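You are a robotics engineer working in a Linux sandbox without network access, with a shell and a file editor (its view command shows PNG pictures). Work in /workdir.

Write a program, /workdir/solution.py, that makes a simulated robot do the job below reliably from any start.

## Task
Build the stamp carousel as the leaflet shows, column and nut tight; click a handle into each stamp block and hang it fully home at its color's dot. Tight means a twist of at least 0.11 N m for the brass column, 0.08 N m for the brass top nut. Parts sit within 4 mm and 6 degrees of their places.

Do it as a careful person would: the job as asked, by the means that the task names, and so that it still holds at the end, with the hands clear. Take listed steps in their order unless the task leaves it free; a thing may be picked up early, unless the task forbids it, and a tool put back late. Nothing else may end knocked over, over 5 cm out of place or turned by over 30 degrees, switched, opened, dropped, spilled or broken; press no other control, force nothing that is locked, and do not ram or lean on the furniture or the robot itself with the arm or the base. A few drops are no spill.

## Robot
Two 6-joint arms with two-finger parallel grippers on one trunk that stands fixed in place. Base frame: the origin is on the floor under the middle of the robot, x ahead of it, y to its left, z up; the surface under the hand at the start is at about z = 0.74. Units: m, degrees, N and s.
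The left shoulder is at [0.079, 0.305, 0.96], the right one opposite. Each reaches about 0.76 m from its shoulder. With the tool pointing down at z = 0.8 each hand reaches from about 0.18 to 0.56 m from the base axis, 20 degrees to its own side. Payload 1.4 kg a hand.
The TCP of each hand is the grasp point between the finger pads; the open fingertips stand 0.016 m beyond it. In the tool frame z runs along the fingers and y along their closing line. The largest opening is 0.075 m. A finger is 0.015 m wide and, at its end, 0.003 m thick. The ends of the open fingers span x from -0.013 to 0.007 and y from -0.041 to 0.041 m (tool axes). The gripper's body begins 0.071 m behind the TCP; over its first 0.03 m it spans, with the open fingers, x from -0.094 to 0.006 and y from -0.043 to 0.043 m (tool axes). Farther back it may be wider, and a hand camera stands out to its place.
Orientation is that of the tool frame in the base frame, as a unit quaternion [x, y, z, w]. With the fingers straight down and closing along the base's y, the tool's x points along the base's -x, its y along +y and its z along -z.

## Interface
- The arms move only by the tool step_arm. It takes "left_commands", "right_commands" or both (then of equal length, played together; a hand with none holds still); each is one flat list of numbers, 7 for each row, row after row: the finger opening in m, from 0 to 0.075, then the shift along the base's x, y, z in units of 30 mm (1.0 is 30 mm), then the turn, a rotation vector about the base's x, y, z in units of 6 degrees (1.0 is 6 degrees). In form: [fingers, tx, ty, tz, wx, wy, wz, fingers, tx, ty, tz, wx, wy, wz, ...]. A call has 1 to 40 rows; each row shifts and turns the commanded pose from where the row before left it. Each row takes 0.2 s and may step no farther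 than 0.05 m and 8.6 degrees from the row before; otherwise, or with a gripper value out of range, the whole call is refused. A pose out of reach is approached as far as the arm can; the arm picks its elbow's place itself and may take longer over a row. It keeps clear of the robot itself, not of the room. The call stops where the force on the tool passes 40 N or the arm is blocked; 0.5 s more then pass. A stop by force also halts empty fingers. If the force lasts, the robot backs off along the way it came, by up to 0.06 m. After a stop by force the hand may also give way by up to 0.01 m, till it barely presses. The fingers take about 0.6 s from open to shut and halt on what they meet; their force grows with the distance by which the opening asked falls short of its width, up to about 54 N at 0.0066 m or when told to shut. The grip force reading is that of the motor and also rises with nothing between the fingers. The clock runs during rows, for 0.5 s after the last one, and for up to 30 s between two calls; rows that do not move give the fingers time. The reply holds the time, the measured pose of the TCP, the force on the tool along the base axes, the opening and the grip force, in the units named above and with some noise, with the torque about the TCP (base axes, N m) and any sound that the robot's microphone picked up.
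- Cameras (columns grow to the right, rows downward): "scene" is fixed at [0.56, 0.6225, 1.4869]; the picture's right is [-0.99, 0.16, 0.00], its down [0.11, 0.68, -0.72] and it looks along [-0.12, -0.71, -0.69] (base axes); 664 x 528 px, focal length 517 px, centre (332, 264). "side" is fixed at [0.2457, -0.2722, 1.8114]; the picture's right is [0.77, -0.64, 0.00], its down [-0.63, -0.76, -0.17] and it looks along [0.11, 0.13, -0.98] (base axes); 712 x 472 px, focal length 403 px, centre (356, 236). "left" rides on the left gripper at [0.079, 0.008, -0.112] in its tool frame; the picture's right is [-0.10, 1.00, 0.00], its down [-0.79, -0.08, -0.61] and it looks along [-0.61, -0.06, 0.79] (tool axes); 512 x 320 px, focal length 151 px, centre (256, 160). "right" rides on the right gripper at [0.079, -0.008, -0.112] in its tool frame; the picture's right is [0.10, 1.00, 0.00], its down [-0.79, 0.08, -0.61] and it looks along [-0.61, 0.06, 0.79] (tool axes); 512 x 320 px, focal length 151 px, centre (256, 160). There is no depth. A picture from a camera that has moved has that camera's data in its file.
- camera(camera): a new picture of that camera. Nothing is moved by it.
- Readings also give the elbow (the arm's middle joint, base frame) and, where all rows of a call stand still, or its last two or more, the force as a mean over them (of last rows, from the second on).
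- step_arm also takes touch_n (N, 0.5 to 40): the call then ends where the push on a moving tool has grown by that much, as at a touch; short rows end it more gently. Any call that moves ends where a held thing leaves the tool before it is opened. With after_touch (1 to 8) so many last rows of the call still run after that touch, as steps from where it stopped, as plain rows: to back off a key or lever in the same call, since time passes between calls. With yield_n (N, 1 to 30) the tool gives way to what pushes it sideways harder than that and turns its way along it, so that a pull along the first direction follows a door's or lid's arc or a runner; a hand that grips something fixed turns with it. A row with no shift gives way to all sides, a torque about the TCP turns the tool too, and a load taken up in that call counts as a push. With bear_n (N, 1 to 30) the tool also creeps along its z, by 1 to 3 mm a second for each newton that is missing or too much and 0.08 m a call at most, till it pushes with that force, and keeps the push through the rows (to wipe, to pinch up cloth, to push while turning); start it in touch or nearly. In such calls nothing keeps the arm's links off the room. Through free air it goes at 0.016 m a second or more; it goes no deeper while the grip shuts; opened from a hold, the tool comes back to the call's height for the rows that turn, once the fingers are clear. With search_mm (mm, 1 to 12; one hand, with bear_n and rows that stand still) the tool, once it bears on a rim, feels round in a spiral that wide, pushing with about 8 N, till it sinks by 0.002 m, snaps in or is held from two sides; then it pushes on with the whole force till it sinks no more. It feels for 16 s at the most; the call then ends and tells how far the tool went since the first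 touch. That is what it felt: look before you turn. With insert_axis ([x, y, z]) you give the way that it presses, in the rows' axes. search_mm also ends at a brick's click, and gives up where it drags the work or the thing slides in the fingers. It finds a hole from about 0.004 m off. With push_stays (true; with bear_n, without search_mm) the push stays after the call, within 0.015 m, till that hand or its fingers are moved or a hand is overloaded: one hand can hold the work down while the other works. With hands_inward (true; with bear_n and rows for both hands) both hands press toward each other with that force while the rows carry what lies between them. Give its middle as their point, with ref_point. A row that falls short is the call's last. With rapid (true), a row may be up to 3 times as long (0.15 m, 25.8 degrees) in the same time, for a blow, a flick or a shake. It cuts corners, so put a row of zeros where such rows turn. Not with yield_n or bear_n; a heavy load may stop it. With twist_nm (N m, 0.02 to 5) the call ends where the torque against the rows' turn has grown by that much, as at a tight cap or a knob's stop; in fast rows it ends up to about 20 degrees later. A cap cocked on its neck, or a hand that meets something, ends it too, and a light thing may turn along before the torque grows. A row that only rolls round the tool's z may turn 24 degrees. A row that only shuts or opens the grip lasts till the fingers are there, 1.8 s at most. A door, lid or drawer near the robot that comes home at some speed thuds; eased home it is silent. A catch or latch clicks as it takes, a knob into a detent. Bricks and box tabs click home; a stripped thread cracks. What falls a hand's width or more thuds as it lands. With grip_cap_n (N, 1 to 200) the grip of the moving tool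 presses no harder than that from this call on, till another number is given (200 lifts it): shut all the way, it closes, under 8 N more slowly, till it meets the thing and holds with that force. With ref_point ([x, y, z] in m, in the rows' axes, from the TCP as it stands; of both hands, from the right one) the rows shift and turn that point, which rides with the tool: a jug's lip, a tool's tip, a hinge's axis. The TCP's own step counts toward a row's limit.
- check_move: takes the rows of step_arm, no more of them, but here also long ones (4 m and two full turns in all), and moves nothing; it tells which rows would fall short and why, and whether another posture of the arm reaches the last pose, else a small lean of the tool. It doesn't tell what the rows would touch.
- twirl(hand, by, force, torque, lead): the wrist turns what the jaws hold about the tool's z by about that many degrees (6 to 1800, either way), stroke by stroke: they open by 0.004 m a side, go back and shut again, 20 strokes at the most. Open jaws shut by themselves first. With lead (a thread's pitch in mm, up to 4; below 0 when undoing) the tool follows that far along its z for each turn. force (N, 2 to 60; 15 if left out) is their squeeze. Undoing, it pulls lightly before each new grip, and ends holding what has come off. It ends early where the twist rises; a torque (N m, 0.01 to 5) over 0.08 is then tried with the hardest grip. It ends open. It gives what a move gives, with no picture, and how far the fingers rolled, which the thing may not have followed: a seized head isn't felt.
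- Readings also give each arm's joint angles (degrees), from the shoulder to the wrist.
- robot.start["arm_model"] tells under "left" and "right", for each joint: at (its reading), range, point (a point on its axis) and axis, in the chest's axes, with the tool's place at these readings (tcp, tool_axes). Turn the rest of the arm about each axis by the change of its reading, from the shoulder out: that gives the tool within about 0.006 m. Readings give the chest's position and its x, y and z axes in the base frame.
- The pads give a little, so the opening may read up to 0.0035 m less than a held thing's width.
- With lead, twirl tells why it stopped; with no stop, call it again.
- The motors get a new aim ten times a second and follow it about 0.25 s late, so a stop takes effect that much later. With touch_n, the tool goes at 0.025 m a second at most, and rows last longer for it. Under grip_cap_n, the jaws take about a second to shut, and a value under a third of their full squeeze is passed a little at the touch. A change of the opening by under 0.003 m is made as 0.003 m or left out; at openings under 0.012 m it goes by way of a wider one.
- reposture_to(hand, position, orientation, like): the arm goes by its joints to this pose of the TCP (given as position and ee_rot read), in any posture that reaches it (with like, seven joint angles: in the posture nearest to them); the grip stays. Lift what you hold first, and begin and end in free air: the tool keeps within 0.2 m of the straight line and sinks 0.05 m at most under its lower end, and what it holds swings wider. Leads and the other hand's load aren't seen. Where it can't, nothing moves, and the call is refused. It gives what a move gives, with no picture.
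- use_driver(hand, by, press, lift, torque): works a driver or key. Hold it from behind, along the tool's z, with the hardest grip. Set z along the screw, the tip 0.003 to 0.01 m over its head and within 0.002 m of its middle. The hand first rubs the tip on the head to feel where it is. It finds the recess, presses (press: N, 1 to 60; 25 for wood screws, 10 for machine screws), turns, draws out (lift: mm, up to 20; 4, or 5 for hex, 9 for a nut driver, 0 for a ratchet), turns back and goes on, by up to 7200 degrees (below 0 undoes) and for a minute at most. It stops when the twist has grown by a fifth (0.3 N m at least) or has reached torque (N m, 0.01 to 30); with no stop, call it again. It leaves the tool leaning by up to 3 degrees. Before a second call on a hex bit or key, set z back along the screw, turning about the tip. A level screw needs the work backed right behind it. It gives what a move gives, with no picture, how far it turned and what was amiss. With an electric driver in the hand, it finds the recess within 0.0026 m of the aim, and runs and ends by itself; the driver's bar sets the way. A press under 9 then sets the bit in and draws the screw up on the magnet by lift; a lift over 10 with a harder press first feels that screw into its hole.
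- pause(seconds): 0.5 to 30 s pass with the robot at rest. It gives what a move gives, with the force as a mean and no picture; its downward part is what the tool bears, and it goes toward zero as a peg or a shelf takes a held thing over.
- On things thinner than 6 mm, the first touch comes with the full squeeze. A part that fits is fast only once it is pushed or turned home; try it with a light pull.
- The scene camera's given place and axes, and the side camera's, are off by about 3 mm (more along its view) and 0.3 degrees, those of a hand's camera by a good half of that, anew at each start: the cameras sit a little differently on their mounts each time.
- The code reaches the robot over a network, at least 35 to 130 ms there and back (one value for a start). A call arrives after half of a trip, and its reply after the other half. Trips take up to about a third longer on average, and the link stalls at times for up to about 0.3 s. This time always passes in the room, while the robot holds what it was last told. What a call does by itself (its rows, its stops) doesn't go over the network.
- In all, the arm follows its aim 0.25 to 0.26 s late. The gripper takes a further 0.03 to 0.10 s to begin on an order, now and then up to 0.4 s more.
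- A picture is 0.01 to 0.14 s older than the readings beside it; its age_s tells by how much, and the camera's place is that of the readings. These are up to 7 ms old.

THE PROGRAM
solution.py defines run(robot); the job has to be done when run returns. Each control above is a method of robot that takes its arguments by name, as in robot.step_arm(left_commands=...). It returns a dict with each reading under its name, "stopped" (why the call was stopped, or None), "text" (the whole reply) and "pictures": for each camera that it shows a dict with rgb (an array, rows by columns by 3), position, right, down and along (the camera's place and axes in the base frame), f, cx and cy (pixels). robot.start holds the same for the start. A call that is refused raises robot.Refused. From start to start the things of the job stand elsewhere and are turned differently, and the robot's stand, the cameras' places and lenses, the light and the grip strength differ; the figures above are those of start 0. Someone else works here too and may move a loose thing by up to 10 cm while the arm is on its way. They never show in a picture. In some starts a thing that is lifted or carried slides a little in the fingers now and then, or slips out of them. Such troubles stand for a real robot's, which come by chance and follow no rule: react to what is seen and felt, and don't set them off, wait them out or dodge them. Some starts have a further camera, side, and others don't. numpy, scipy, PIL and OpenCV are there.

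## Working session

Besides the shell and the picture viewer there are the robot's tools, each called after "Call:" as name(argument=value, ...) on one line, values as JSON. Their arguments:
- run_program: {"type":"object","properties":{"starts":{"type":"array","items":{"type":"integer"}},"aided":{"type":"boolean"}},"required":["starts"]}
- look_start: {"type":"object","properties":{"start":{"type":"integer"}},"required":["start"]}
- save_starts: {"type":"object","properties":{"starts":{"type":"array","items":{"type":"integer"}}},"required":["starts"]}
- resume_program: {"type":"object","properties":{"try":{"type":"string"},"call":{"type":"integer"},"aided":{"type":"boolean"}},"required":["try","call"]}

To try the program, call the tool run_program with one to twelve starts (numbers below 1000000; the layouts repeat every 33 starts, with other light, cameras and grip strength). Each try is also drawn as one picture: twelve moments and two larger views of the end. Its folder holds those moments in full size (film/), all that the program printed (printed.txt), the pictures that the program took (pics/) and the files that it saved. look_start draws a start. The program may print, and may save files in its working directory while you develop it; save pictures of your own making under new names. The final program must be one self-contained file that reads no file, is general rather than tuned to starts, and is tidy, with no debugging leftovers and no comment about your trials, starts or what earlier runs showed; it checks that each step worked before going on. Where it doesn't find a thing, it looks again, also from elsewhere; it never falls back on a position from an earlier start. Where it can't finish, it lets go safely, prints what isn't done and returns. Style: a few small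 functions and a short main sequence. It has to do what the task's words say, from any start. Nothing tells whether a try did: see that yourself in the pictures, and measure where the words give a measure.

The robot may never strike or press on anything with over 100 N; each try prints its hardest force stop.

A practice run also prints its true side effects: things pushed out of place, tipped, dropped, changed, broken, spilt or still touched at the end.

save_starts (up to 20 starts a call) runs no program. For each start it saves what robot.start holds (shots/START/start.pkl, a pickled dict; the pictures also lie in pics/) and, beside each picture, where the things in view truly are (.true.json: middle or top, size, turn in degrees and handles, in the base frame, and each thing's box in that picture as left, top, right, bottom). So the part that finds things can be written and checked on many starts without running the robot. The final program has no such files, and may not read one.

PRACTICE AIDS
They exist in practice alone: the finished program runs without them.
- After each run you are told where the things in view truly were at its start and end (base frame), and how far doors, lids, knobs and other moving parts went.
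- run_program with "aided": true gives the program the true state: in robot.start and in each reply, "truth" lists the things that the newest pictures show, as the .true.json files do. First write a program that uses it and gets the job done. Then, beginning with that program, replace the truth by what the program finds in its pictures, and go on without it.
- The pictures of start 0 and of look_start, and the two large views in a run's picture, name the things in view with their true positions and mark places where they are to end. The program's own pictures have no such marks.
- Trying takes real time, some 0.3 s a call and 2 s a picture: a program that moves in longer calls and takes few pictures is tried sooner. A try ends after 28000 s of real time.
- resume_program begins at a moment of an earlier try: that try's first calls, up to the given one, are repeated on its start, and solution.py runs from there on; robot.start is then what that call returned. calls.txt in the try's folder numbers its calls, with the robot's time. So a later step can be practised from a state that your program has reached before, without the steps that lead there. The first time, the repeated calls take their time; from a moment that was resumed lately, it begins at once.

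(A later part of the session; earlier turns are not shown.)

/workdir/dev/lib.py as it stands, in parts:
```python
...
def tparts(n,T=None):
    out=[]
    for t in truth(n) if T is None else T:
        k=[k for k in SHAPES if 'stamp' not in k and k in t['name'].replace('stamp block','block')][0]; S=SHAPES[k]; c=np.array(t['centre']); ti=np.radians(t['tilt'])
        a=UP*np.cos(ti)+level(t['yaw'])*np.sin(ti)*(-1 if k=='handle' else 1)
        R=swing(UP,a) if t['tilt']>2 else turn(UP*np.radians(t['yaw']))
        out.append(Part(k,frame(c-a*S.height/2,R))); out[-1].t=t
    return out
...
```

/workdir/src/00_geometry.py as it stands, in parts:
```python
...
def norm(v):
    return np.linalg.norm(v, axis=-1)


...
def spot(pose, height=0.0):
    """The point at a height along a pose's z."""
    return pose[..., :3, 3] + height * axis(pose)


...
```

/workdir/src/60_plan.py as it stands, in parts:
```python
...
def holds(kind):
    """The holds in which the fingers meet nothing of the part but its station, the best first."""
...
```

Call:
run_program(starts=[0,3,4,6,7,8,9,10,11,12], aided=true)

```text
start 0: the program ran to its end; ended at 1661 s after 921 calls; force stops 1, the hardest at 45 N; side effects: wj handle is still touched; picture: runs/030_start0/film.png
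truly, at the start (base frame, m): carousel foot middle [0.411, -0.119, 0.755], turned 92.0 degrees; slotted wheel middle [0.576, -0.345, 0.751], turned -180.0 degrees; red stamp block middle [0.566, 0.105, 0.75], turned -48.0 degrees; orange stamp block middle [0.419, 0.223, 0.75], turned -15.0 degrees; yellow stamp block middle [0.485, 0.044, 0.75], turned -45.0 degrees; green stamp block middle [0.326, 0.028, 0.75], turned -67.0 degrees; blue stamp block middle [0.478, 0.119, 0.75], turned -121.0 degrees; purple stamp block middle [0.573, 0.261, 0.75], turned -67.0 degrees; brass column middle [0.581, -0.061, 0.754], turned -106.0 degrees; brass top nut middle [0.39, -0.495, 0.752], turned 110.0 degrees; stamp handle middle [0.279, -0.242, 0.752], turned 129.0 degrees; stamp handle middle [0.354, -0.36, 0.774], turned -90.0 degrees; stamp handle middle [0.265, -0.362, 0.752], turned -156.0 degrees; stamp handle middle [0.366, -0.22, 0.752], turned 129.0 degrees; stamp handle middle [0.41, -0.36, 0.774], turned -90.0 degrees; stamp handle middle [0.41, -0.415, 0.774], turned -90.0 degrees
truly, at the end (base frame, m): carousel foot middle [0.417, -0.116, 0.755], turned 73.0 degrees; slotted wheel middle [0.417, -0.116, 0.856], turned -98.0 degrees; red stamp block middle [0.362, -0.108, 0.809], turned 14.0 degrees; orange stamp block middle [0.395, -0.066, 0.809], turned -42.0 degrees; yellow stamp block middle [0.485, 0.044, 0.75], turned -45.0 degrees; green stamp block middle [0.326, 0.028, 0.75], turned -67.0 degrees; blue stamp block middle [0.437, -0.167, 0.809], turned 53.0 degrees; purple stamp block middle [0.383, -0.159, 0.809], turned -116.0 degrees; brass column middle [0.417, -0.116, 0.819], turned 61.0 degrees; brass top nut middle [0.417, -0.116,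 0.88], turned -125.0 degrees; stamp handle middle [0.299, -0.219, 0.896], turned -34.0 degrees; stamp handle middle [0.437, -0.167, 0.841], turned -154.0 degrees; stamp handle middle [0.395, -0.066, 0.841], turned -25.0 degrees; stamp handle middle [0.36, -0.217, 0.751], turned 94.0 degrees; stamp handle middle [0.362, -0.108, 0.841], turned 99.0 degrees; stamp handle middle [0.383, -0.159, 0.841], turned 53.0 degrees
Trouble: the right arm stopped: stopped in row 6 (right hand): the held thing left the tool; the commanded pose is now the measured one
Trouble: something is in the way of the right hand
Trouble: the wheel is not where it should be
Trouble: the handle is not where it should be
Trouble: the right arm stopped: stopped in row 6 (right hand): the held thing left the tool; the commanded pose is now the measured one
Trouble: the right hand missed its hold
Trouble: the right arm stopped: stopped in row 2 (right hand): the force on the tool passed its limit at 45 N (the readings are from after the stop); the commanded pose is now the measured one
Trouble: the handle is not where it should be
Trouble: the handle is not where it should be
Trouble: the left arm stopped: stopped in row 6 (left hand): the arm was blocked; the commanded pose is now the measured one
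Trouble: the left arm stopped: stopped in row 6 (left hand): the arm was blocked; the commanded pose is now the measured one
Trouble: the left arm stopped: stopped in row 6 (left hand): the arm was blocked; the commanded pose is now the measured one
Trouble: the left arm stopped: stopped in row 6 (left hand): the arm was blocked (hand on the other arm); the commanded pose is now the measured one
Trouble: the left arm stopped: stopped in row 6 (left hand): the arm was blocked (hand on the other arm); the commanded pose is now the measured one
NOT DONE click a handle into the green block

start 3: the program ran to its end; ended at 2775 s after 1577 calls; force stops 0; side effects: none; picture: runs/030_start3/film.png
truly, at the start (base frame, m): carousel foot middle [0.453, -0.177, 0.755], turned 78.0 degrees; slotted wheel middle [0.598, -0.613, 0.751], turned 107.0 degrees; red stamp block middle [0.616, 0.015, 0.75], turned 79.0 degrees; orange stamp block middle [0.493, 0.085, 0.75], turned 122.0 degrees; yellow stamp block middle [0.656, -0.099, 0.75], turned -62.0 degrees; green stamp block middle [0.52, -0.012, 0.75], turned -107.0 degrees; blue stamp block middle [0.422, 0.005, 0.75], turned 49.0 degrees; purple stamp block middle [0.672, 0.177, 0.75], turned -141.0 degrees; brass column middle [0.687, -0.217, 0.754], turned -133.0 degrees; brass top nut middle [0.454, -0.566, 0.752], turned 51.0 degrees; stamp handle middle [0.324, -0.241, 0.752], turned 97.0 degrees; stamp handle middle [0.351, -0.339, 0.751], turned 160.0 degrees; stamp handle middle [0.335, -0.427, 0.752], turned 98.0 degrees; stamp handle middle [0.538, -0.375, 0.752], turned -28.0 degrees; stamp handle middle [0.448, -0.41, 0.774], turned -90.0 degrees; stamp handle middle [0.372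, -0.498, 0.752], turned -20.0 degrees
truly, at the end (base frame, m): carousel foot middle [0.401, -0.118, 0.755], turned -120.0 degrees; slotted wheel middle [0.401, -0.118, 0.856], turned 149.0 degrees; red stamp block middle [0.43, -0.071, 0.809], turned 57.0 degrees; orange stamp block middle [0.456, -0.118, 0.809], turned 94.0 degrees; yellow stamp block middle [0.427, -0.166, 0.809], turned 163.0 degrees; green stamp block middle [0.372, -0.164, 0.809], turned -98.0 degrees; blue stamp block middle [0.346, -0.116, 0.809], turned 4.0 degrees; purple stamp block middle [0.374, -0.07, 0.809], turned 161.0 degrees; brass column middle [0.401, -0.118, 0.819], turned -159.0 degrees; brass top nut middle [0.401, -0.118, 0.88], turned 94.0 degrees; stamp handle middle [0.374, -0.07, 0.841], turned -166.0 degrees; stamp handle middle [0.346, -0.116, 0.841], turned -119.0 degrees; stamp handle middle [0.372, -0.164, 0.841], turned 155.0 degrees; stamp handle middle [0.456, -0.118, 0.841], turned -162.0 degrees; stamp handle middle [0.43, -0.071, 0.841], turned -26.0 degrees; stamp handle middle [0.427, -0.166, 0.841], turned 12.0 degrees
Trouble: the handle is not where it should be
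Trouble: the right hand missed its hold
Trouble: the right hand missed its hold
Trouble: the right hand missed its hold
Trouble: the yellow block is not where it should be
Trouble: the handle does not go in
Trouble: the handle does not go in
Trouble: the handle does not go in
Trouble: the handle does not go in
DONE

start 4: the program ran to its end; ended at 1298 s after 612 calls; force stops 0; side effects: none; picture: runs/030_start4/film.png
truly, at the start (base frame, m): carousel foot middle [0.362, -0.016, 0.755], turned -92.0 degrees; slotted wheel middle [0.619, -0.354, 0.751], turned 78.0 degrees; red stamp block middle [0.521, 0.199, 0.75], turned -159.0 degrees; orange stamp block middle [0.401, 0.33, 0.75], turned -80.0 degrees; yellow stamp block middle [0.496, 0.066, 0.75], turned 21.0 degrees; green stamp block middle [0.358, 0.1, 0.75], turned -141.0 degrees; blue stamp block middle [0.313, 0.195, 0.75], turned 167.0 degrees; purple stamp block middle [0.474, 0.324, 0.75], turned 25.0 degrees; brass column middle [0.51, -0.034, 0.754], turned -65.0 degrees; brass top nut middle [0.484, -0.504, 0.752], turned 24.0 degrees; stamp handle middle [0.289, -0.138, 0.752], turned 96.0 degrees; stamp handle middle [0.298, -0.256, 0.755], turned 173.0 degrees; stamp handle middle [0.395, -0.411, 0.752], turned -86.0 degrees; stamp handle middle [0.403, -0.115, 0.752], turned -175.0 degrees; stamp handle middle [0.398, -0.26, 0.774], turned -90.0 degrees; stamp handle middle [0.409, -0.351, 0.751], turned -46.0 degrees
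truly, at the end (base frame, m): carousel foot middle [0.398, 0.149, 0.755], turned -118.0 degrees; slotted wheel middle [0.398, 0.149, 0.856], turned 152.0 degrees; red stamp block middle [0.423, 0.197, 0.809], turned -170.0 degrees; orange stamp block middle [0.453, 0.152, 0.809], turned 3.0 degrees; yellow stamp block middle [0.496, 0.066, 0.75], turned 21.0 degrees; green stamp block middle [0.369, 0.431, 0.75], turned -98.0 degrees; blue stamp block middle [0.354, 0.52, 0.75], turned -131.0 degrees; purple stamp block middle [0.474, 0.324, 0.75], turned 25.0 degrees; brass column middle [0.398, 0.149, 0.819], turned -123.0 degrees; brass top nut middle [0.398, 0.149, 0.88], turned -160.0 degrees; stamp handle middle [0.423, 0.197, 0.84], turned -43.0 degrees; stamp handle middle [0.298, -0.256, 0.755], turned 173.0 degrees; stamp handle middle [0.453, 0.152, 0.84], turned 27.0 degrees; stamp handle middle [0.403, -0.115, 0.752], turned -175.0 degrees; stamp handle middle [0.398, -0.26, 0.774], turned -90.0 degrees; stamp handle middle [0.409, -0.351, 0.751], turned -46.0 degrees
Trouble: the handle is not where it should be
Trouble: the red stamp is not home
Trouble: the handle is not where it should be
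Trouble: the handle is not where it should be
Trouble: the handle is not where it should be
Trouble: the handle is not where it should be
Trouble: the handle is not where it should be
Trouble: the handle is not where it should be
NOT DONE click a handle into the purple block

start 6: the program ran to its end; ended at 275 s after 135 calls; force stops 0; side effects: none; picture: runs/030_start6/film.png
truly, at the start (base frame, m): carousel foot middle [0.625, -0.121, 0.755], turned -79.0 degrees; slotted wheel middle [0.735, -0.414, 0.751], turned -65.0 degrees; red stamp block middle [0.658, 0.04, 0.75], turned 118.0 degrees; orange stamp block middle [0.404, 0.221, 0.75], turned -4.0 degrees; yellow stamp block middle [0.474, -0.071, 0.75], turned 98.0 degrees; green stamp block middle [0.486, 0.034, 0.75], turned 146.0 degrees; blue stamp block middle [0.574, 0.129, 0.75], turned -135.0 degrees; purple stamp block middle [0.635, 0.257, 0.75], turned -152.0 degrees; brass column middle [0.445, -0.165, 0.753], turned 111.0 degrees; brass top nut middle [0.518, -0.602, 0.752], turned -113.0 degrees; stamp handle middle [0.406, -0.053, 0.752], turned -58.0 degrees; stamp handle middle [0.394, -0.257, 0.752], turned 71.0 degrees; stamp handle middle [0.365, -0.394, 0.752], turned 127.0 degrees; stamp handle middle [0.514, -0.105, 0.751], turned 174.0 degrees; stamp handle middle [0.521, -0.309, 0.774], turned -86.0 degrees; stamp handle middle [0.525, -0.363, 0.774], turned -86.0 degrees
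truly, at the end (base frame, m): carousel foot middle [0.625, -0.121, 0.755], turned -79.0 degrees; slotted wheel middle [0.735, -0.414, 0.751], turned -65.0 degrees; red stamp block middle [0.658, 0.04, 0.75], turned 118.0 degrees; orange stamp block middle [0.455, 0.438, 0.75], turned 36.0 degrees; yellow stamp block middle [0.474, -0.071, 0.75], turned 98.0 degrees; green stamp block middle [0.486, 0.034, 0.75], turned 146.0 degrees; blue stamp block middle [0.574, 0.129, 0.75], turned -135.0 degrees; purple stamp block middle [0.635, 0.257, 0.75], turned -152.0 degrees; brass column middle [0.445, -0.165, 0.753], turned 111.0 degrees; brass top nut middle [0.518, -0.602, 0.752], turned -113.0 degrees; stamp handle middle [0.406, -0.053, 0.752], turned -58.0 degrees; stamp handle middle [0.394, -0.257, 0.752], turned 71.0 degrees; stamp handle middle [0.365, -0.394, 0.752], turned 127.0 degrees; stamp handle middle [0.514, -0.105, 0.751], turned 174.0 degrees; stamp handle middle [0.521, -0.309, 0.774], turned -86.0 degrees; stamp handle middle [0.525, -0.363, 0.774], turned -86.0 degrees
Trouble: no hand can take the foot where it belongs
Trouble: no hand can take the foot where it belongs
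Trouble: no hand can take the foot where it belongs
Trouble: no hand can take the foot where it belongs
Trouble: no hand can take the foot where it belongs
Trouble: no hand can take the foot where it belongs
NOT DONE stand the foot in a free place

start 7: the program ran to its end; ended at 841 s after 487 calls; force stops 0; side effects: wj carousel knob is still touched; picture: runs/030_start7/film.png
truly, at the start (base frame, m): carousel foot middle [0.538, -0.235, 0.755], turned -28.0 degrees; slotted wheel middle [0.644, -0.423, 0.751], turned 92.0 degrees; red stamp block middle [0.44, 0.085, 0.75], turned -19.0 degrees; orange stamp block middle [0.426, 0.207, 0.75], turned -105.0 degrees; yellow stamp block middle [0.526, -0.018, 0.75], turned 130.0 degrees; green stamp block middle [0.507, 0.064, 0.75], turned 175.0 degrees; blue stamp block middle [0.356, 0.128, 0.75], turned 22.0 degrees; purple stamp block middle [0.583, 0.213, 0.75], turned 48.0 degrees; brass column middle [0.473, -0.103, 0.754], turned -2.0 degrees; brass top nut middle [0.498, -0.51, 0.752], turned 58.0 degrees; stamp handle middle [0.282, -0.318, 0.752], turned 19.0 degrees; stamp handle middle [0.302, -0.366, 0.752], turned -177.0 degrees; stamp handle middle [0.298, -0.412, 0.752], turned 35.0 degrees; stamp handle middle [0.402, -0.247, 0.755], turned 106.0 degrees; stamp handle middle [0.402, -0.349, 0.774], turned -91.0 degrees; stamp handle middle [0.484, -0.371, 0.752], turned -139.0 degrees
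truly, at the end (base frame, m): carousel foot middle [0.409, 0.139, 0.755], turned 76.0 degrees; slotted wheel middle [0.408, 0.139, 0.856], turned 165.0 degrees; red stamp block middle [0.384, 0.395, 0.75], turned 23.0 degrees; orange stamp block middle [0.326, -0.025, 0.75], turned -136.0 degrees; yellow stamp block middle [0.526, -0.018, 0.75], turned 130.0 degrees; green stamp block middle [0.507, 0.064, 0.75], turned 175.0 degrees; blue stamp block middle [0.405, 0.315, 0.75], turned 56.0 degrees; purple stamp block middle [0.583, 0.213, 0.75], turned 48.0 degrees; brass column middle [0.409, 0.139, 0.819], turned 65.0 degrees; brass top nut middle [0.226, -0.348, 0.949], turned 163.0 degrees; stamp handle middle [0.282, -0.318, 0.752], turned 19.0 degrees; stamp handle middle [0.302, -0.366, 0.752], turned -177.0 degrees; stamp handle middle [0.298, -0.412, 0.752], turned 35.0 degrees; stamp handle middle [0.402, -0.247, 0.755], turned 106.0 degrees; stamp handle middle [0.402, -0.349, 0.774], turned -91.0 degrees; stamp handle middle [0.484, -0.371, 0.752], turned -139.0 degrees
Trouble: the column does not go in
Trouble: the right hand has no room to work with the nut
Trouble: the right hand has no room to work with the nut
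Trouble: the right hand has no room to work with the nut
Trouble: the right hand has no room to work with the nut
Trouble: the right hand has no room to work with the nut
Trouble: the right hand has no room to work with the nut
NOT DONE screw the nut on

start 8: the program ran to its end; ended at 248 s after 117 calls; force stops 0; side effects: none; picture: runs/030_start8/film.png
truly, at the start (base frame, m): carousel foot middle [0.62, -0.117, 0.755], turned 3.0 degrees; slotted wheel middle [0.596, -0.318, 0.751], turned -164.0 degrees; red stamp block middle [0.624, 0.092, 0.75], turned 95.0 degrees; orange stamp block middle [0.371, 0.295, 0.75], turned 51.0 degrees; yellow stamp block middle [0.536, 0.057, 0.75], turned 66.0 degrees; green stamp block middle [0.421, 0.047, 0.75], turned -125.0 degrees; blue stamp block middle [0.502, 0.277, 0.75], turned -78.0 degrees; purple stamp block middle [0.633, 0.269, 0.75], turned -91.0 degrees; brass column middle [0.406, -0.081, 0.754], turned -2.0 degrees; brass top nut middle [0.509, -0.467, 0.752], turned 122.0 degrees; stamp handle middle [0.379, -0.16, 0.752], turned 123.0 degrees; stamp handle middle [0.327, -0.29, 0.752], turned -54.0 degrees; stamp handle middle [0.395, -0.372, 0.774], turned -90.0 degrees; stamp handle middle [0.461, -0.168, 0.752], turned 143.0 degrees; stamp handle middle [0.451, -0.317, 0.774], turned -90.0 degrees; stamp handle middle [0.468, -0.437, 0.751], turned -172.0 degrees
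truly, at the end (base frame, m): carousel foot middle [0.62, -0.117, 0.755], turned 3.0 degrees; slotted wheel middle [0.596, -0.318, 0.751], turned -164.0 degrees; red stamp block middle [0.624, 0.092, 0.75], turned 95.0 degrees; orange stamp block middle [0.371, 0.295, 0.75], turned 51.0 degrees; yellow stamp block middle [0.536, 0.057, 0.75], turned 66.0 degrees; green stamp block middle [0.421, 0.047, 0.75], turned -125.0 degrees; blue stamp block middle [0.502, 0.277, 0.75], turned -78.0 degrees; purple stamp block middle [0.633, 0.269, 0.75], turned -91.0 degrees; brass column middle [0.406, -0.081, 0.754], turned -2.0 degrees; brass top nut middle [0.509, -0.467, 0.752], turned 122.0 degrees; stamp handle middle [0.379, -0.16, 0.752], turned 123.0 degrees; stamp handle middle [0.327, -0.29, 0.752], turned -54.0 degrees; stamp handle middle [0.395, -0.372, 0.774], turned -90.0 degrees; stamp handle middle [0.461, -0.168, 0.752], turned 143.0 degrees; stamp handle middle [0.451, -0.317, 0.774], turned -90.0 degrees; stamp handle middle [0.468, -0.437, 0.751], turned -172.0 degrees
Trouble: no hand can take the foot where it belongs
Trouble: no hand can take the foot where it belongs
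Trouble: no hand can take the foot where it belongs
Trouble: no hand can take the foot where it belongs
Trouble: no hand can take the foot where it belongs
Trouble: no hand can take the foot where it belongs
NOT DONE stand the foot in a free place

start 9: the program ran to its end; ended at 1762 s after 1022 calls; force stops 0; side effects: none; picture: runs/030_start9/film.png
truly, at the start (base frame, m): carousel foot middle [0.596, -0.186, 0.755], turned -82.0 degrees; slotted wheel middle [0.598, -0.458, 0.751], turned -2.0 degrees; red stamp block middle [0.507, 0.148, 0.75], turned 67.0 degrees; orange stamp block middle [0.336, 0.224, 0.75], turned 24.0 degrees; yellow stamp block middle [0.578, 0.046, 0.75], turned 68.0 degrees; green stamp block middle [0.413, 0.007, 0.75], turned -110.0 degrees; blue stamp block middle [0.347, 0.057, 0.75], turned -31.0 degrees; purple stamp block middle [0.485, 0.059, 0.75], turned -9.0 degrees; brass column middle [0.342, -0.125, 0.754], turned -30.0 degrees; brass top nut middle [0.453, -0.529, 0.752], turned -116.0 degrees; stamp handle middle [0.315, -0.21, 0.752], turned 16.0 degrees; stamp handle middle [0.281, -0.381, 0.752], turned 169.0 degrees; stamp handle middle [0.315, -0.49, 0.752], turned 54.0 degrees; stamp handle middle [0.522, -0.336, 0.752], turned 32.0 degrees; stamp handle middle [0.423, -0.244, 0.752], turned -101.0 degrees; stamp handle middle [0.468, -0.434, 0.752], turned 160.0 degrees
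truly, at the end (base frame, m): carousel foot middle [0.377, 0.183, 0.755], turned -43.0 degrees; slotted wheel middle [0.377, 0.184, 0.856], turned 144.0 degrees; red stamp block middle [0.41, 0.227, 0.809], turned 61.0 degrees; orange stamp block middle [0.432, 0.179, 0.809], turned -41.0 degrees; yellow stamp block middle [0.399, 0.133, 0.809], turned 77.0 degrees; green stamp block middle [0.345, 0.14, 0.809], turned -170.0 degrees; blue stamp block middle [0.323, 0.188, 0.809], turned 30.0 degrees; purple stamp block middle [0.355, 0.234, 0.809], turned 55.0 degrees; brass column middle [0.377, 0.183, 0.819], turned -135.0 degrees; brass top nut middle [0.377, 0.183, 0.88], turned 42.0 degrees; stamp handle middle [0.41, 0.227, 0.841], turned -167.0 degrees; stamp handle middle [0.323, 0.188, 0.841], turned -142.0 degrees; stamp handle middle [0.399, 0.133, 0.841], turned -150.0 degrees; stamp handle middle [0.355, 0.234, 0.841], turned -73.0 degrees; stamp handle middle [0.345, 0.14, 0.841], turned 79.0 degrees; stamp handle middle [0.432, 0.179, 0.841], turned -161.0 degrees
Trouble: no hand can take the foot where it belongs
Trouble: the wheel is not where it should be
Trouble: the red stamp is not home
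Trouble: the handle does not go in
DONE

start 10: the program ran to its end; ended at 1863 s after 1033 calls; force stops 0; side effects: none; picture: runs/030_start10/film.png
truly, at the start (base frame, m): carousel foot middle [0.505, 0.276, 0.755], turned 171.0 degrees; slotted wheel middle [0.581, -0.11, 0.751], turned 125.0 degrees; red stamp block middle [0.463, 0.428, 0.75], turned 179.0 degrees; orange stamp block middle [0.286, 0.518, 0.75], turned -116.0 degrees; yellow stamp block middle [0.555, 0.395, 0.75], turned -135.0 degrees; green stamp block middle [0.346, 0.216, 0.75], turned -166.0 degrees; blue stamp block middle [0.318, 0.359, 0.75], turned -123.0 degrees; purple stamp block middle [0.43, 0.619, 0.75], turned 76.0 degrees; brass column middle [0.426, -0.047, 0.754], turned 43.0 degrees; brass top nut middle [0.36, -0.26, 0.752], turned 52.0 degrees; stamp handle middle [0.246, 0.08, 0.774], turned -84.0 degrees; stamp handle middle [0.251, 0.026, 0.774], turned -84.0 degrees; stamp handle middle [0.312, -0.127, 0.752], turned 27.0 degrees; stamp handle middle [0.393, 0.054, 0.752], turned 120.0 degrees; stamp handle middle [0.307, 0.031, 0.774], turned -84.0 degrees; stamp handle middle [0.41, -0.164, 0.752], turned -71.0 degrees
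truly, at the end (base frame, m): carousel foot middle [0.456, 0.143, 0.755], turned 148.0 degrees; slotted wheel middle [0.455, 0.143, 0.856], turned 166.0 degrees; red stamp block middle [0.469, 0.197, 0.809], turned -166.0 degrees; orange stamp block middle [0.508, 0.159, 0.809], turned -179.0 degrees; yellow stamp block middle [0.495, 0.105, 0.809], turned -176.0 degrees; green stamp block middle [0.442, 0.09, 0.809], turned 27.0 degrees; blue stamp block middle [0.403, 0.128, 0.809], turned 146.0 degrees; purple stamp block middle [0.416, 0.181, 0.809], turned -32.0 degrees; brass column middle [0.456, 0.143, 0.819], turned -7.0 degrees; brass top nut middle [0.456, 0.143, 0.88], turned 16.0 degrees; stamp handle middle [0.416, 0.181, 0.841], turned -69.0 degrees; stamp handle middle [0.469, 0.197, 0.841], turned 52.0 degrees; stamp handle middle [0.403, 0.128, 0.841], turned -35.0 degrees; stamp handle middle [0.495, 0.105, 0.841], turned -102.0 degrees; stamp handle middle [0.508, 0.159, 0.841], turned -56.0 degrees; stamp handle middle [0.442, 0.09, 0.841], turned -150.0 degrees
Trouble: the handle does not click into the red block
Trouble: the handle is not where it should be
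Trouble: the left arm stopped: stopped in row 7 (left hand): the held thing left the tool; the commanded pose is now the measured one
Trouble: the handle is not where it should be
DONE

start 11: the program ran to its end; ended at 2353 s after 1277 calls; force stops 0; side effects: none; picture: runs/030_start11/film.png
truly, at the start (base frame, m): carousel foot middle [0.398, -0.054, 0.755], turned 148.0 degrees; slotted wheel middle [0.575, -0.413, 0.751], turned -141.0 degrees; red stamp block middle [0.663, 0.062, 0.75], turned -157.0 degrees; orange stamp block middle [0.47, 0.291, 0.75], turned -18.0 degrees; yellow stamp block middle [0.456, 0.146, 0.75], turned 68.0 degrees; green stamp block middle [0.389, 0.069, 0.75], turned -91.0 degrees; blue stamp block middle [0.329, 0.185, 0.75], turned 30.0 degrees; purple stamp block middle [0.667, 0.231, 0.75], turned 170.0 degrees; brass column middle [0.564, -0.19, 0.754], turned -161.0 degrees; brass top nut middle [0.329, -0.518, 0.752], turned -160.0 degrees; stamp handle middle [0.307, -0.179, 0.752], turned -2.0 degrees; stamp handle middle [0.279, -0.272, 0.752], turned 84.0 degrees; stamp handle middle [0.294, -0.389, 0.752], turned 106.0 degrees; stamp handle middle [0.475, -0.267, 0.752], turned 27.0 degrees; stamp handle middle [0.398, -0.255, 0.774], turned -45.0 degrees; stamp handle middle [0.37, -0.449, 0.752], turned -147.0 degrees
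truly, at the end (base frame, m): carousel foot middle [0.402, -0.108, 0.755], turned 82.0 degrees; slotted wheel middle [0.401, -0.107, 0.856], turned -97.0 degrees; red stamp block middle [0.347, -0.101, 0.809], turned 151.0 degrees; orange stamp block middle [0.38, -0.057, 0.809], turned -55.0 degrees; yellow stamp block middle [0.456, 0.146, 0.75], turned 68.0 degrees; green stamp block middle [0.321, 0.061, 0.75], turned -162.0 degrees; blue stamp block middle [0.421, -0.158, 0.809], turned -17.0 degrees; purple stamp block middle [0.368, -0.151, 0.809], turned 81.0 degrees; brass column middle [0.402, -0.108, 0.819], turned -20.0 degrees; brass top nut middle [0.402, -0.108, 0.88], turned -60.0 degrees; stamp handle middle [0.307, -0.179, 0.752], turned -2.0 degrees; stamp handle middle [0.279, -0.272, 0.752], turned 84.0 degrees; stamp handle middle [0.421, -0.158, 0.841], turned -158.0 degrees; stamp handle middle [0.38, -0.057, 0.841], turned -60.0 degrees; stamp handle middle [0.347, -0.101, 0.841], turned 41.0 degrees; stamp handle middle [0.368, -0.151, 0.841], turned -92.0 degrees
Trouble: the right hand missed its hold
Trouble: the handle is not where it should be
Trouble: the handle does not go in
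Trouble: the handle is not where it should be
Trouble: the handle is not where it should be
Trouble: the handle is not where it should be
Trouble: the handle does not go in
Trouble: the handle is not where it should be
Trouble: the handle is not where it should be
Trouble: the handle is not where it should be
Trouble: the handle is not where it should be
Trouble: the handle is not where it should be
Trouble: the handle is not where it should be
NOT DONE click a handle into the green block

start 12: the program ran to its end; ended at 279 s after 136 calls; force stops 0; side effects: none; picture: runs/030_start12/film.png
truly, at the start (base frame, m): carousel foot middle [0.639, -0.102, 0.755], turned 81.0 degrees; slotted wheel middle [0.62, -0.452, 0.751], turned -76.0 degrees; red stamp block middle [0.737, 0.167, 0.75], turned -16.0 degrees; orange stamp block middle [0.489, 0.393, 0.75], turned 82.0 degrees; yellow stamp block middle [0.514, 0.06, 0.75], turned -75.0 degrees; green stamp block middle [0.516, -0.008, 0.75], turned -60.0 degrees; blue stamp block middle [0.395, 0.127, 0.75], turned -141.0 degrees; purple stamp block middle [0.741, 0.245, 0.75], turned -11.0 degrees; brass column middle [0.397, -0.009, 0.754], turned 59.0 degrees; brass top nut middle [0.622, -0.209, 0.752], turned -62.0 degrees; stamp handle middle [0.43, -0.111, 0.752], turned 32.0 degrees; stamp handle middle [0.392, -0.31, 0.774], turned -90.0 degrees; stamp handle middle [0.422, -0.469, 0.752], turned -172.0 degrees; stamp handle middle [0.548, -0.279, 0.752], turned 175.0 degrees; stamp handle middle [0.493, -0.321, 0.752], turned -2.0 degrees; stamp handle middle [0.49, -0.436, 0.752], turned -100.0 degrees
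truly, at the end (base frame, m): carousel foot middle [0.639, -0.102, 0.755], turned 81.0 degrees; slotted wheel middle [0.62, -0.452, 0.751], turned -76.0 degrees; red stamp block middle [0.737, 0.167, 0.75], turned -16.0 degrees; orange stamp block middle [0.489, 0.393, 0.75], turned 82.0 degrees; yellow stamp block middle [0.514, 0.06, 0.75], turned -75.0 degrees; green stamp block middle [0.516, -0.008, 0.75], turned -60.0 degrees; blue stamp block middle [0.407, 0.444, 0.75], turned -85.0 degrees; purple stamp block middle [0.741, 0.245, 0.75], turned -11.0 degrees; brass column middle [0.397, -0.009, 0.754], turned 59.0 degrees; brass top nut middle [0.622, -0.209, 0.752], turned -62.0 degrees; stamp handle middle [0.43, -0.111, 0.752], turned 32.0 degrees; stamp handle middle [0.392, -0.31, 0.774], turned -90.0 degrees; stamp handle middle [0.422, -0.469, 0.752], turned -172.0 degrees; stamp handle middle [0.548, -0.279, 0.752], turned 175.0 degrees; stamp handle middle [0.493, -0.321, 0.752], turned -2.0 degrees; stamp handle middle [0.49, -0.436, 0.752], turned -100.0 degrees
Trouble: no hand can take the foot where it belongs
Trouble: no hand can take the foot where it belongs
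Trouble: no hand can take the foot where it belongs
Trouble: no hand can take the foot where it belongs
Trouble: no hand can take the foot where it belongs
Trouble: no hand can take the foot where it belongs
NOT DONE stand the foot in a free place
```

```bash
cd /workdir && cat dev/lib.py | head -120; cat dev/nn.sh; for s in 6 8 12 9; do echo == $s; grep -v "meas" runs/030_start$s/notes.txt | head -24; done
```

```text
import os,sys,time,glob; os.environ['OMP_NUM_THREADS']='1'; os.environ['OPENBLAS_NUM_THREADS']='1'
sys.path.insert(0,'/workdir/dev')
from common import *
import common
for f in sorted(glob.glob('/workdir/src/[0-8]*.py'))+['/workdir/dev/harness.py']: exec(compile(open(f).read(),f,'exec'))
cv2.setNumThreads(1)
np.set_printoptions(precision=3,suppress=True,linewidth=190)
SURVEYED=(2,4,7,10,12,15,19,21,23,27,29,31)
def views(name):
    """calibrated survey views"""
    out=[]
    for d in pickle.load(open(f'/workdir/tmp/{name}.pkl','rb')):
        v=View(dict(rgb=d['rgb'],position=d['eye'],right=d['axes'][:,0],down=d['axes'][:,1],along=d['axes'][:,2],f=d['f'],cx=d['centre'][0]+.5,cy=d['centre'][1]+.5))
        v.rgb,v.hand,v.call=d['rgb'],d['hand'],d['call']
        if 'tool' in d:
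            v.tool=frame(*d['tool']); v.width=d['width']
            for pc in hand(v.width).pieces: v.cover(v.clear,carry(v.tool,pc))
            v.clear=cv2.erode(v.clear,np.ones((3,3)))
        out.append(v)
    return out
def readlog(run):
    f=open(f'/workdir/runs/{run}/log.pkl','rb')
    while True:
        try: yield pickle.load(f)
        except EOFError: return
def inview(v,c,m=15):
    u=v.project(np.array(c,float)); return np.all(np.abs(u-v.centre)<v.centre-m) and (np.array(c)-v.eye)@v.axes[:,2]>0.02
def tparts(n,T=None):
    out=[]
    for t in truth(n) if T is None else T:
        k=[k for k in SHAPES if 'stamp' not in k and k in t['name'].replace('stamp block','block')][0]; S=SHAPES[k]; c=np.array(t['centre']); ti=np.radians(t['tilt'])
        a=UP*np.cos(ti)+level(t['yaw'])*np.sin(ti)*(-1 if k=='handle' else 1)
        R=swing(UP,a) if t['tilt']>2 else turn(UP*np.radians(t['yaw']))
        out.append(Part(k,frame(c-a*S.height/2,R))); out[-1].t=t
    return out
def crop(v,part,half=None,n=200,poses=None,rgb=None):
    """zoomed picture round a part with its outline"""
    c=spot(part.pose,part.shape.height/2); half=half or 0.65*max(part.shape.height,2*part.shape.radius)+0.008
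    u=v.project(c); h=half*v.f/((c-v.eye)@v.axes[:,2]); s=n/2/h
    M=np.array([[s,0,n/2-s*u[0]],[0,s,n/2-s*u[1]]]); im=cv2.warpAffine(gam(v.rgb if rgb is None else rgb),M,(n,n),flags=cv2.INTER_CUBIC)
    for pose,col in poses or [(part.pose,(0,255,0))]:
        P=carry(pose,part.shape.edges(carry(inverse(pose),v.eye[None])[0])[0])
        for x in v.project(P)@M[:,:2].T+M[:,2]:
            if 0<=x[0]<n-.5 and 0<=x[1]<n-.5: im[int(round(x[1])),int(round(x[0]))]=col
    return im
def label(im,t): cv2.putText(im,t,(2,11),0,0.38,(255,255,0)); return im
def replay(run,cp,upto,off=0):
    """rig from a checkpoint, with the readings of a later call; returns rig and that call's log entries"""
    d,n,last=pickle.loads(zlib.decompress(open(f'/workdir/runs/{cp}','rb').read()))
    class R:
        Refused=Exception
        def camera(s,camera): return s.next
    r=R(); r.start=last; r.n=n; r.last=last; r.truth=None
    rig,_=unflatten(d,{},r); out={}
    for i,(nm,k,x) in enumerate(readlog(run)):
        j=i+off
        if j<=n: continue
        if j>upto: break
        if nm=='camera':
            r.next=x; r.truth=x.get('truth'); v=rig.scene() if k['camera']=='scene' else getattr(rig,k['camera']).look(); v.rgb=x['pictures'][k['camera']]['rgb']; out[j]=v
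        else:
            r.last=x
            for a in rig.arms: a.read(x)
    return rig,out
#!/bin/bash
# nn.sh RUN from-call to-call : notes without the surveys' lines
awk -v a=$2 -v b=$3 '{if (match($0,/#[0-9]+/)) n=substr($0,RSTART+1,RLENGTH-1)+0} / survey/{s=1; if(n>=a&&n<=b)print; next} / route| pick| seat| put|TROUBLE|=====/{s=0} !s&&n>=a&&n<=b' /workdir/runs/$1/notes.txt | grep -v "${4:-route}\|CHECK\| test \| stroke " | sed 's/^ *//' | cut -c1-160
== 6
===== look over the table call 0 t 0.0
#0 t=0 survey 
CHECKPOINT 0 call 22
===== stand the foot in a free place call 22 t 40.6
#22 t=41 move orange block
  #22 t=41 route orange block cost 1.8 L s13 tilt0 at[-4.0 8.0] o58 c1.4 (0.4s)
#22 t=41 pick L orange block
#30 t=71 put L
#37 t=81 move foot
  #37 t=81 route foot cost 30.0  (0.1s)
  #37 t=81 route foot cost 30.0  (0.0s)
  #37 t=81 route foot cost 30.0  (0.0s)
  #37 t=81 route foot cost 30.0  (0.0s)
TROUBLE no hand can take the foot where it belongs
#39 t=85 survey 
#59 t=122 move foot
  #59 t=122 route foot cost 30.0  (0.0s)
  #59 t=122 route foot cost 30.0  (0.0s)
  #59 t=122 route foot cost 30.0  (0.0s)
  #59 t=122 route foot cost 30.0  (0.0s)
TROUBLE no hand can take the foot where it belongs
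#59 t=122 survey 
#78 t=162 move foot
  #78 t=162 route foot cost 30.0  (0.0s)
== 8
===== look over the table call 0 t 0.0
#0 t=0 survey 
CHECKPOINT 0 call 22
===== stand the foot in a free place call 22 t 41.4
#22 t=41 move foot
  #22 t=41 route foot cost 30.0  (0.1s)
  #22 t=41 route foot cost 30.0  (0.0s)
  #22 t=41 route foot cost 30.0  (0.0s)
  #22 t=41 route foot cost 30.0  (0.0s)
TROUBLE no hand can take the foot where it belongs
#22 t=41 survey 
#41 t=92 move foot
  #41 t=92 route foot cost 30.0  (0.0s)
  #41 t=92 route foot cost 30.0  (0.0s)
  #41 t=92 route foot cost 30.0  (0.0s)
  #41 t=92 route foot cost 30.0  (0.0s)
TROUBLE no hand can take the foot where it belongs
#41 t=92 survey 
#60 t=134 move foot
  #60 t=134 route foot cost 30.0  (0.0s)
  #60 t=134 route foot cost 30.0  (0.0s)
  #60 t=134 route foot cost 30.0  (0.0s)
  #60 t=134 route foot cost 30.0  (0.0s)
TROUBLE no hand can take the foot where it belongs
== 12
===== look over the table call 0 t 0.0
#0 t=0 survey 
CHECKPOINT 0 call 22
===== stand the foot in a free place call 22 t 40.6
#22 t=41 move blue block
  #22 t=41 route blue block cost 1.4 L s13 tilt0 at[-4.0 8.0] o58 c1.4 (0.9s)
#22 t=41 pick L blue block
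#31 t=72 put L
#38 t=82 move foot
  #38 t=82 route foot cost 30.0  (0.1s)
  #38 t=82 route foot cost 30.0  (0.0s)
  #38 t=82 route foot cost 30.0  (0.0s)
  #38 t=82 route foot cost 30.0  (0.0s)
TROUBLE no hand can take the foot where it belongs
#40 t=86 survey 
#60 t=121 move foot
  #60 t=121 route foot cost 30.0  (0.0s)
  #60 t=121 route foot cost 30.0  (0.0s)
  #60 t=121 route foot cost 30.0  (0.0s)
  #60 t=121 route foot cost 30.0  (0.0s)
TROUBLE no hand can take the foot where it belongs
#60 t=121 survey 
#79 t=165 move foot
  #79 t=165 route foot cost 30.0  (0.0s)
== 9
===== look over the table call 0 t 0.0
#0 t=0 survey 
CHECKPOINT 0 call 22
===== stand the foot in a free place call 22 t 38.6
#22 t=39 move orange block
  #22 t=39 route orange block cost 1.4 L s13 tilt0 at[-4.0 8.0] o58 c1.4 (0.8s)
#22 t=39 pick L orange block
#32 t=69 put L
#39 t=78 move foot
  #39 t=78 route foot cost 30.0  (0.1s)
  #39 t=78 route foot cost 30.0  (0.0s)
  #39 t=78 route foot cost 30.0  (0.0s)
  #39 t=78 route foot cost 30.0  (0.0s)
TROUBLE no hand can take the foot where it belongs
#41 t=82 survey 
#61 t=117 move foot
  #61 t=117 route foot cost 30.0  (0.0s)
  #61 t=117 route foot cost 17.5 R s26 tilt-15 at[-8.0 14.0] o27 c5.7 (0.0s)
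  #61 t=117 route foot cost 4.7 L s26 tilt0 at[-4.0 14.0] o27 c4.7 (0.0s)
  #61 t=117 route foot cost 19.2 R s26 tilt-15 at[-8.0 14.0] o27 c5.7 (0.0s)
  #61 t=117 route foot cost 4.7 L s26 tilt0 at[-4.0 14.0] o27 c4.7 (0.0s)
  #61 t=117 route foot cost 16.9 R s26 tilt-15 at[-8.0 14.0] o27 c5.7 (0.0s)
  #61 t=117 route foot cost 30.0  (0.1s)
#61 t=117 pick R foot
```

```bash
cd /workdir/dev && cat common.py | head -50; cat fake.py; cat > q1.py <<'E'
from lib import *
for h in holds('foot'): print('tilt',h.tilt,spot(h.mount,h.height)*1000,'%.1f'%h.cost)
for n in range(33):
    P=tparts(n); s=''
    for p in P:
        if p.kind in('foot','column','wheel','nut'):
            c=p.middle; s+=' %s %s r%.2f'%(p.kind,np.round(c[:2],2),min(norm(c[:2]-[0.079,y]) for y in(.305,-.305)))
    print(n,s)
E
python q1.py
```

```text
import pickle, json, numpy as np, cv2
from PIL import Image
def start(n): return pickle.load(open(f'/workdir/shots/{n}/start.pkl','rb'))
def truth(n):
    import glob
    out=[]
    for f in glob.glob(f'/workdir/shots/{n}/pics/*.true.json'):
        for t in json.load(open(f))['things']:
            if not any(t['name']==o['name'] and t['centre']==o['centre'] for o in out): out.append(t)
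    return out
def save(a,name,scale=1):
    a=np.asarray(a)
    if scale!=1: a=cv2.resize(a,None,fx=scale,fy=scale,interpolation=cv2.INTER_CUBIC)
    Image.fromarray(a.astype(np.uint8)).save('/workdir/tmp/'+name)
def tile(ims,cols):
    h=max(i.shape[0] for i in ims); w=max(i.shape[1] for i in ims)
    rows=(len(ims)+cols-1)//cols
    out=np.zeros((rows*h,cols*w,3),np.uint8)
    for k,i in enumerate(ims):
        r,c=divmod(k,cols); out[r*h:r*h+i.shape[0],c*w:c*w+i.shape[1]]=i
    return out
def project(pic,P):
    d=np.asarray(P,float)-pic['position']
    z=d@pic['along']
    return np.stack([pic['cx']+pic['f']*(d@pic['right'])/z,pic['cy']+pic['f']*(d@pic['down'])/z],-1)
def ortho(pic,z,x0,x1,y0,y1,res):
    xs=np.arange(x1,x0,-res); ys=np.arange(y1,y0,-res)
    X,Y=np.meshgrid(xs,ys,indexing='ij')
    uv=project(pic,np.stack([X,Y,np.full_like(X,z)],-1)).astype(np.float32)
    return cv2.remap(pic['rgb'],uv[...,0]-0.5,uv[...,1]-0.5,cv2.INTER_CUBIC)
def load(run):
    import glob
    return pickle.load(open(glob.glob(f'/workdir/runs/{run}*/log.pkl')[0],'rb'))
def pics(log,cam):
    out=[]; last=None
    for n,k,r in log:
        if 'left_position' in r: last=r
        if cam in r.get('pictures',{}): out.append((r['pictures'][cam],last,k,r))
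    return out
def recam(pic,P,half,n=400,up=(0,0,1),interp=cv2.INTER_CUBIC):
    """virtual camera looking straight at P; half = half width in m at P"""
    P=np.asarray(P,float); a=P-pic['position']; a/=np.linalg.norm(a)
    r=np.cross(a,up); r/=np.linalg.norm(r); d=np.cross(a,r)
    s=(np.arange(n)+.5)/n*2*half-half
    Q=P+s[None,:,None]*r+s[:,None,None]*d
    uv=project(pic,Q).astype(np.float32)
    return cv2.remap(pic['rgb'],uv[...,0]-0.5,uv[...,1]-0.5,interp)
def ray(pic,u,v):
    d=pic['along']+(u-pic['cx'])/pic['f']*pic['right']+(v-pic['cy'])/pic['f']*pic['down']
    return d/np.linalg.norm(d)
"""kinematic stand-in: python dev/fake.py N...  (planner + control flow only)"""
exec(open("/workdir/dev/lib.py").read())
import builtins
VERB=os.environ.get('V')
def note(*a):
    if VERB: print(*a)
def show(*a): pass
def mm(v): return str(np.round(np.array(v)*1000,1))
def holdstr(h): return 's%.0f t%d o%.0f c%.1f' % (h.height * 1000, h.tilt, h.opening * 1000, h.cost)
SLACK=SLACK*1e-3; STIFFNESS=STIFFNESS*1e3
class Kin:
    Refused=KeyError
    def __init__(s,start): s.start=start; s.state={k:v for k,v in start.items() if k!='pictures'}; s.t=0; s.n=0; s.strokes=0; s.worst=(1,'')
    def step_arm(s,**k):
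        s.n+=1; stopped=None
        for arm in s.rig.arms:
            if arm.name+'_commands' not in k: continue
            rows=np.reshape(k[arm.name+'_commands'],(-1,7)); T=arm.chain.pose(arm.q); s.t+=0.2*len(rows)+0.6
            for r in rows:
                T=nudged(T,np.r_[r[1:4]*.03,np.radians(r[4:]*6)]); q=arm.chain.solve(T)
                if np.isnan(q).any() or (q<arm.chain.limits[0]).any() or (q>arm.chain.limits[1]).any(): print('   OUT OF RANGE',arm.name,s.step,np.degrees(q).round(0)); break
            if 'twist_nm' in k: s.strokes+=1
            s.state[arm.name+'_ft_torque']=[0,0,0.4*(s.strokes>=8)]
            j=np.zeros(7); j[JOINTS]=np.degrees(q); n=arm.name
            s.state.update({n+'_joint angles':j,n+'_position':spot(T),n+'_ee_rot':Rotation.from_matrix(T[:3,:3]).as_quat(),n+'_grip_width':rows[-1,0] if rows[-1,0]>0 else s.w})
        return dict(s.state,stopped=stopped,text='heard: snap')
def look(arm):
    class V: eye=carry(arm.pose(),np.array([[.079,0,-.112]]))[0]
    return V
Arm.look=look; Rig.scene=lambda s:None
def measured(rig,part,views,least=0): return True
def survey(rig): park(rig)
def check_hanging(rig,stamp,colour,views): stamp.pose=frame(slot(the(rig,'wheel'),colour,HOME)); stamp.built=stamp.sure=True
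_close=close
def close(arm,w,f=200): arm.rig.robot.w=w; _close(arm,w)
def peck(arm,tool,carrying): arm.line(frame(-UP*0.008)@tool); arm.rig.robot.strokes=0; arm.rig.robot.t+=12
_route=route
def route(rig,part,goal):
    t=time.process_time(); r=_route(rig,part,goal); note('    route',part.kind,part.middle.round(2),'%.1f'%r[0],' | '.join(a.name[0].upper()+' '+holdstr(h) for a,h in r[1]),'%.1fs'%(time.process_time()-t)); COST[id(r[1])]=r[0]; return r
COST={}; _take=take
def take(part,steps):
    OUT.append(part.kind.split()[0][:3]+('S' if 'stamp' in part.kind else '')+':'+''.join(a.name[0].upper() for a,h in steps)+'%.0f'%COST[id(steps)]); return _take(part,steps)
def world(n):
    st=start(n); k=Kin(st); rig=k.rig=Rig(k); rig.calibration.state[:]=0
    if os.path.exists(f'/workdir/tmp/w{n}.pkl') and n!=7:
        d,P=pickle.load(open(f'/workdir/tmp/w{n}.pkl','rb')); rig.table=object.__new__(Table); rig.table.__dict__=d; rig.parts=[Part(k,p) for k,p,s in P]
    else:
        rig.parts=[Part(p.kind,p.pose) for p in tparts(n,[t for t in truth(n) if 'rack' not in t['name']])]
        V=[View(st['pictures'][c]) for c in ('scene','side') if c in st['pictures']]; rig.table=tb=Table(V); tb.bare|=GRID[...,0]<0.6; tb.note_clutter(rig.parts)
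    return rig
for n in map(int,sys.argv[1:]):
    rig=world(n); OUT=[]; t=time.process_time()
    for name,step in steps():
        rig.robot.step=name; note(name)
        try: step(rig)
        except Trouble as e:
            OUT.append(f'**{name}: {e}**')
            if 'stamp' not in name and 'handle' not in name: break
            for a in rig.arms:
                if a.load: a.load.pass_to(None)
    print(n,rig.builder and rig.builder.name[0],np.round(rig.site,2)[:2],'t%.0f'%rig.robot.t,'cpu%.0f'%(time.process_time()-t),*OUT,flush=True)
tilt 0 [-4.  0. 14.] 4.7
tilt 0 [-8.  0. 14.] 4.8
tilt 0 [-1.  0. 14.] 5.0
tilt 10 [-1.  0. 14.] 5.6
tilt -15 [-8.  0. 14.] 5.7
tilt 10 [-4.  0. 14.] 6.0
0  foot [ 0.41 -0.12] r0.38 wheel [ 0.58 -0.34] r0.50 column [ 0.59 -0.05] r0.57 nut [ 0.39 -0.5 ] r0.36
1  foot [ 0.45 -0.1 ] r0.43 wheel [ 0.58 -0.45] r0.52 column [ 0.51 -0.27] r0.43 nut [ 0.34 -0.21] r0.27
2  foot [0.36 0.06] r0.37 wheel [ 0.64 -0.38] r0.56 column [0.61 0.07] r0.58 nut [ 0.56 -0.17] r0.50
3  foot [ 0.45 -0.18] r0.40 wheel [ 0.6  -0.61] r0.60 column [ 0.7 -0.2] r0.63 nut [ 0.45 -0.57] r0.46
4  foot [ 0.36 -0.02] r0.40 wheel [ 0.62 -0.35] r0.54 column [ 0.5  -0.02] r0.51 nut [ 0.48 -0.5 ] r0.45
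5  foot [ 0.56 -0.01] r0.57 wheel [ 0.6  -0.32] r0.52 column [ 0.6  -0.16] r0.54 nut [ 0.51 -0.49] r0.47
6  foot [ 0.62 -0.12] r0.58 wheel [ 0.74 -0.41] r0.66 column [ 0.45 -0.18] r0.39 nut [ 0.52 -0.6 ] r0.53
7  foot [ 0.54 -0.24] r0.46 wheel [ 0.64 -0.42] r0.58 column [ 0.46 -0.1 ] r0.43 nut [ 0.5  -0.51] r0.47
8  foot [ 0.62 -0.12] r0.57 wheel [ 0.6  -0.32] r0.52 column [ 0.39 -0.08] r0.38 nut [ 0.51 -0.47] r0.46
9  foot [ 0.6  -0.19] r0.53 wheel [ 0.6  -0.46] r0.54 column [ 0.33 -0.12] r0.31 nut [ 0.45 -0.53] r0.44
10  foot [0.5  0.28] r0.43 wheel [ 0.58 -0.11] r0.54 column [ 0.41 -0.06] r0.42 nut [ 0.36 -0.26] r0.28
11  foot [ 0.4  -0.05] r0.41 wheel [ 0.57 -0.41] r0.51 column [ 0.58 -0.18] r0.51 nut [ 0.33 -0.52] r0.33
12  foot [ 0.64 -0.1 ] r0.60 wheel [ 0.62 -0.45] r0.56 column [ 0.39 -0.02] r0.42 nut [ 0.62 -0.21] r0.55
13  foot [ 0.52 -0.02] r0.53 wheel [ 0.69 -0.22] r0.62 column [ 0.39 -0.02] r0.42 nut [ 0.53 -0.48] r0.48
14  foot [ 0.38 -0.18] r0.32 wheel [ 0.68 -0.52] r0.64 column [ 0.66 -0.17] r0.59 nut [ 0.55 -0.44] r0.49
15  foot [0.59 0.  ] r0.60 wheel [ 0.71 -0.34] r0.63 column [ 0.35 -0.34] r0.28 nut [ 0.53 -0.42] r0.46
16  foot [ 0.35 -0.15] r0.31 wheel [ 0.58 -0.35] r0.50 column [ 0.64 -0.06] r0.62 nut [ 0.57 -0.55] r0.54
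17  foot [0.47 0.05] r0.47 wheel [ 0.59 -0.24] r0.52 column [ 0.6  -0.02] r0.60 nut [ 0.55 -0.41] r0.48
18  foot [ 0.43 -0.08] r0.41 wheel [ 0.54 -0.41] r0.47 column [ 0.54 -0.08] r0.51 nut [ 0.41 -0.46] r0.37
19  foot [ 0.51 -0.14] r0.46 wheel [ 0.57 -0.45] r0.52 column [ 0.56 -0.32] r0.48 nut [ 0.52 -0.26] r0.45
20  foot [0.35 0.06] r0.36 wheel [ 0.62 -0.3 ] r0.54 column [ 0.57 -0.46] r0.52 nut [ 0.47 -0.39] r0.40
21  foot [ 0.56 -0.21] r0.49 wheel [ 0.62 -0.59] r0.61 column [ 0.69 -0.03] r0.67 nut [ 0.47 -0.56] r0.47
22  foot [ 0.52 -0.11] r0.49 wheel [ 0.63 -0.42] r0.57 column [ 0.63 -0.03] r0.62 nut [ 0.3  -0.39] r0.24
23  foot [ 0.56 -0.06] r0.54 wheel [ 0.58 -0.46] r0.52 column [ 0.63 -0.22] r0.55 nut [ 0.38 -0.46] r0.34
24  foot [ 0.39 -0.09] r0.38 wheel [ 0.57 -0.38] r0.50 column [ 0.54 -0.06] r0.52 nut [ 0.31 -0.51] r0.31
25  foot [0.58 0.02] r0.58 wheel [ 0.63 -0.3 ] r0.55 column [0.43 0.  ] r0.46 nut [ 0.43 -0.06] r0.43
26  foot [ 0.52 -0.18] r0.46 wheel [ 0.65 -0.45] r0.58 column [ 0.33 -0.14] r0.30 nut [ 0.35 -0.56] r0.37
27  foot [ 0.4  -0.05] r0.41 wheel [ 0.68 -0.43] r0.62 column [ 0.63 -0.22] r0.55 nut [ 0.65 -0.11] r0.60
28  foot [ 0.57 -0.11] r0.53 wheel [ 0.58 -0.49] r0.53 column [ 0.41 -0.61] r0.45 nut [ 0.29 -0.53] r0.31
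29  foot [ 0.5  -0.06] r0.49 wheel [ 0.73 -0.49] r0.68 column [ 0.64 -0.18] r0.58 nut [ 0.55 -0.54] r0.52
30  foot [ 0.48 -0.1 ] r0.45 wheel [ 0.57 -0.43] r0.51 column [ 0.5  -0.27] r0.42 nut [ 0.33 -0.48] r0.30
31  foot [0.31 0.05] r0.35 wheel [ 0.56 -0.02] r0.56 column [ 0.33 -0.43] r0.28 nut [ 0.63 -0.16] r0.57
32  foot [ 0.52 -0.15] r0.46 wheel [ 0.73 -0.48] r0.67 column [ 0.68 -0.14] r0.63 nut [ 0.52 -0.54] r0.50
```

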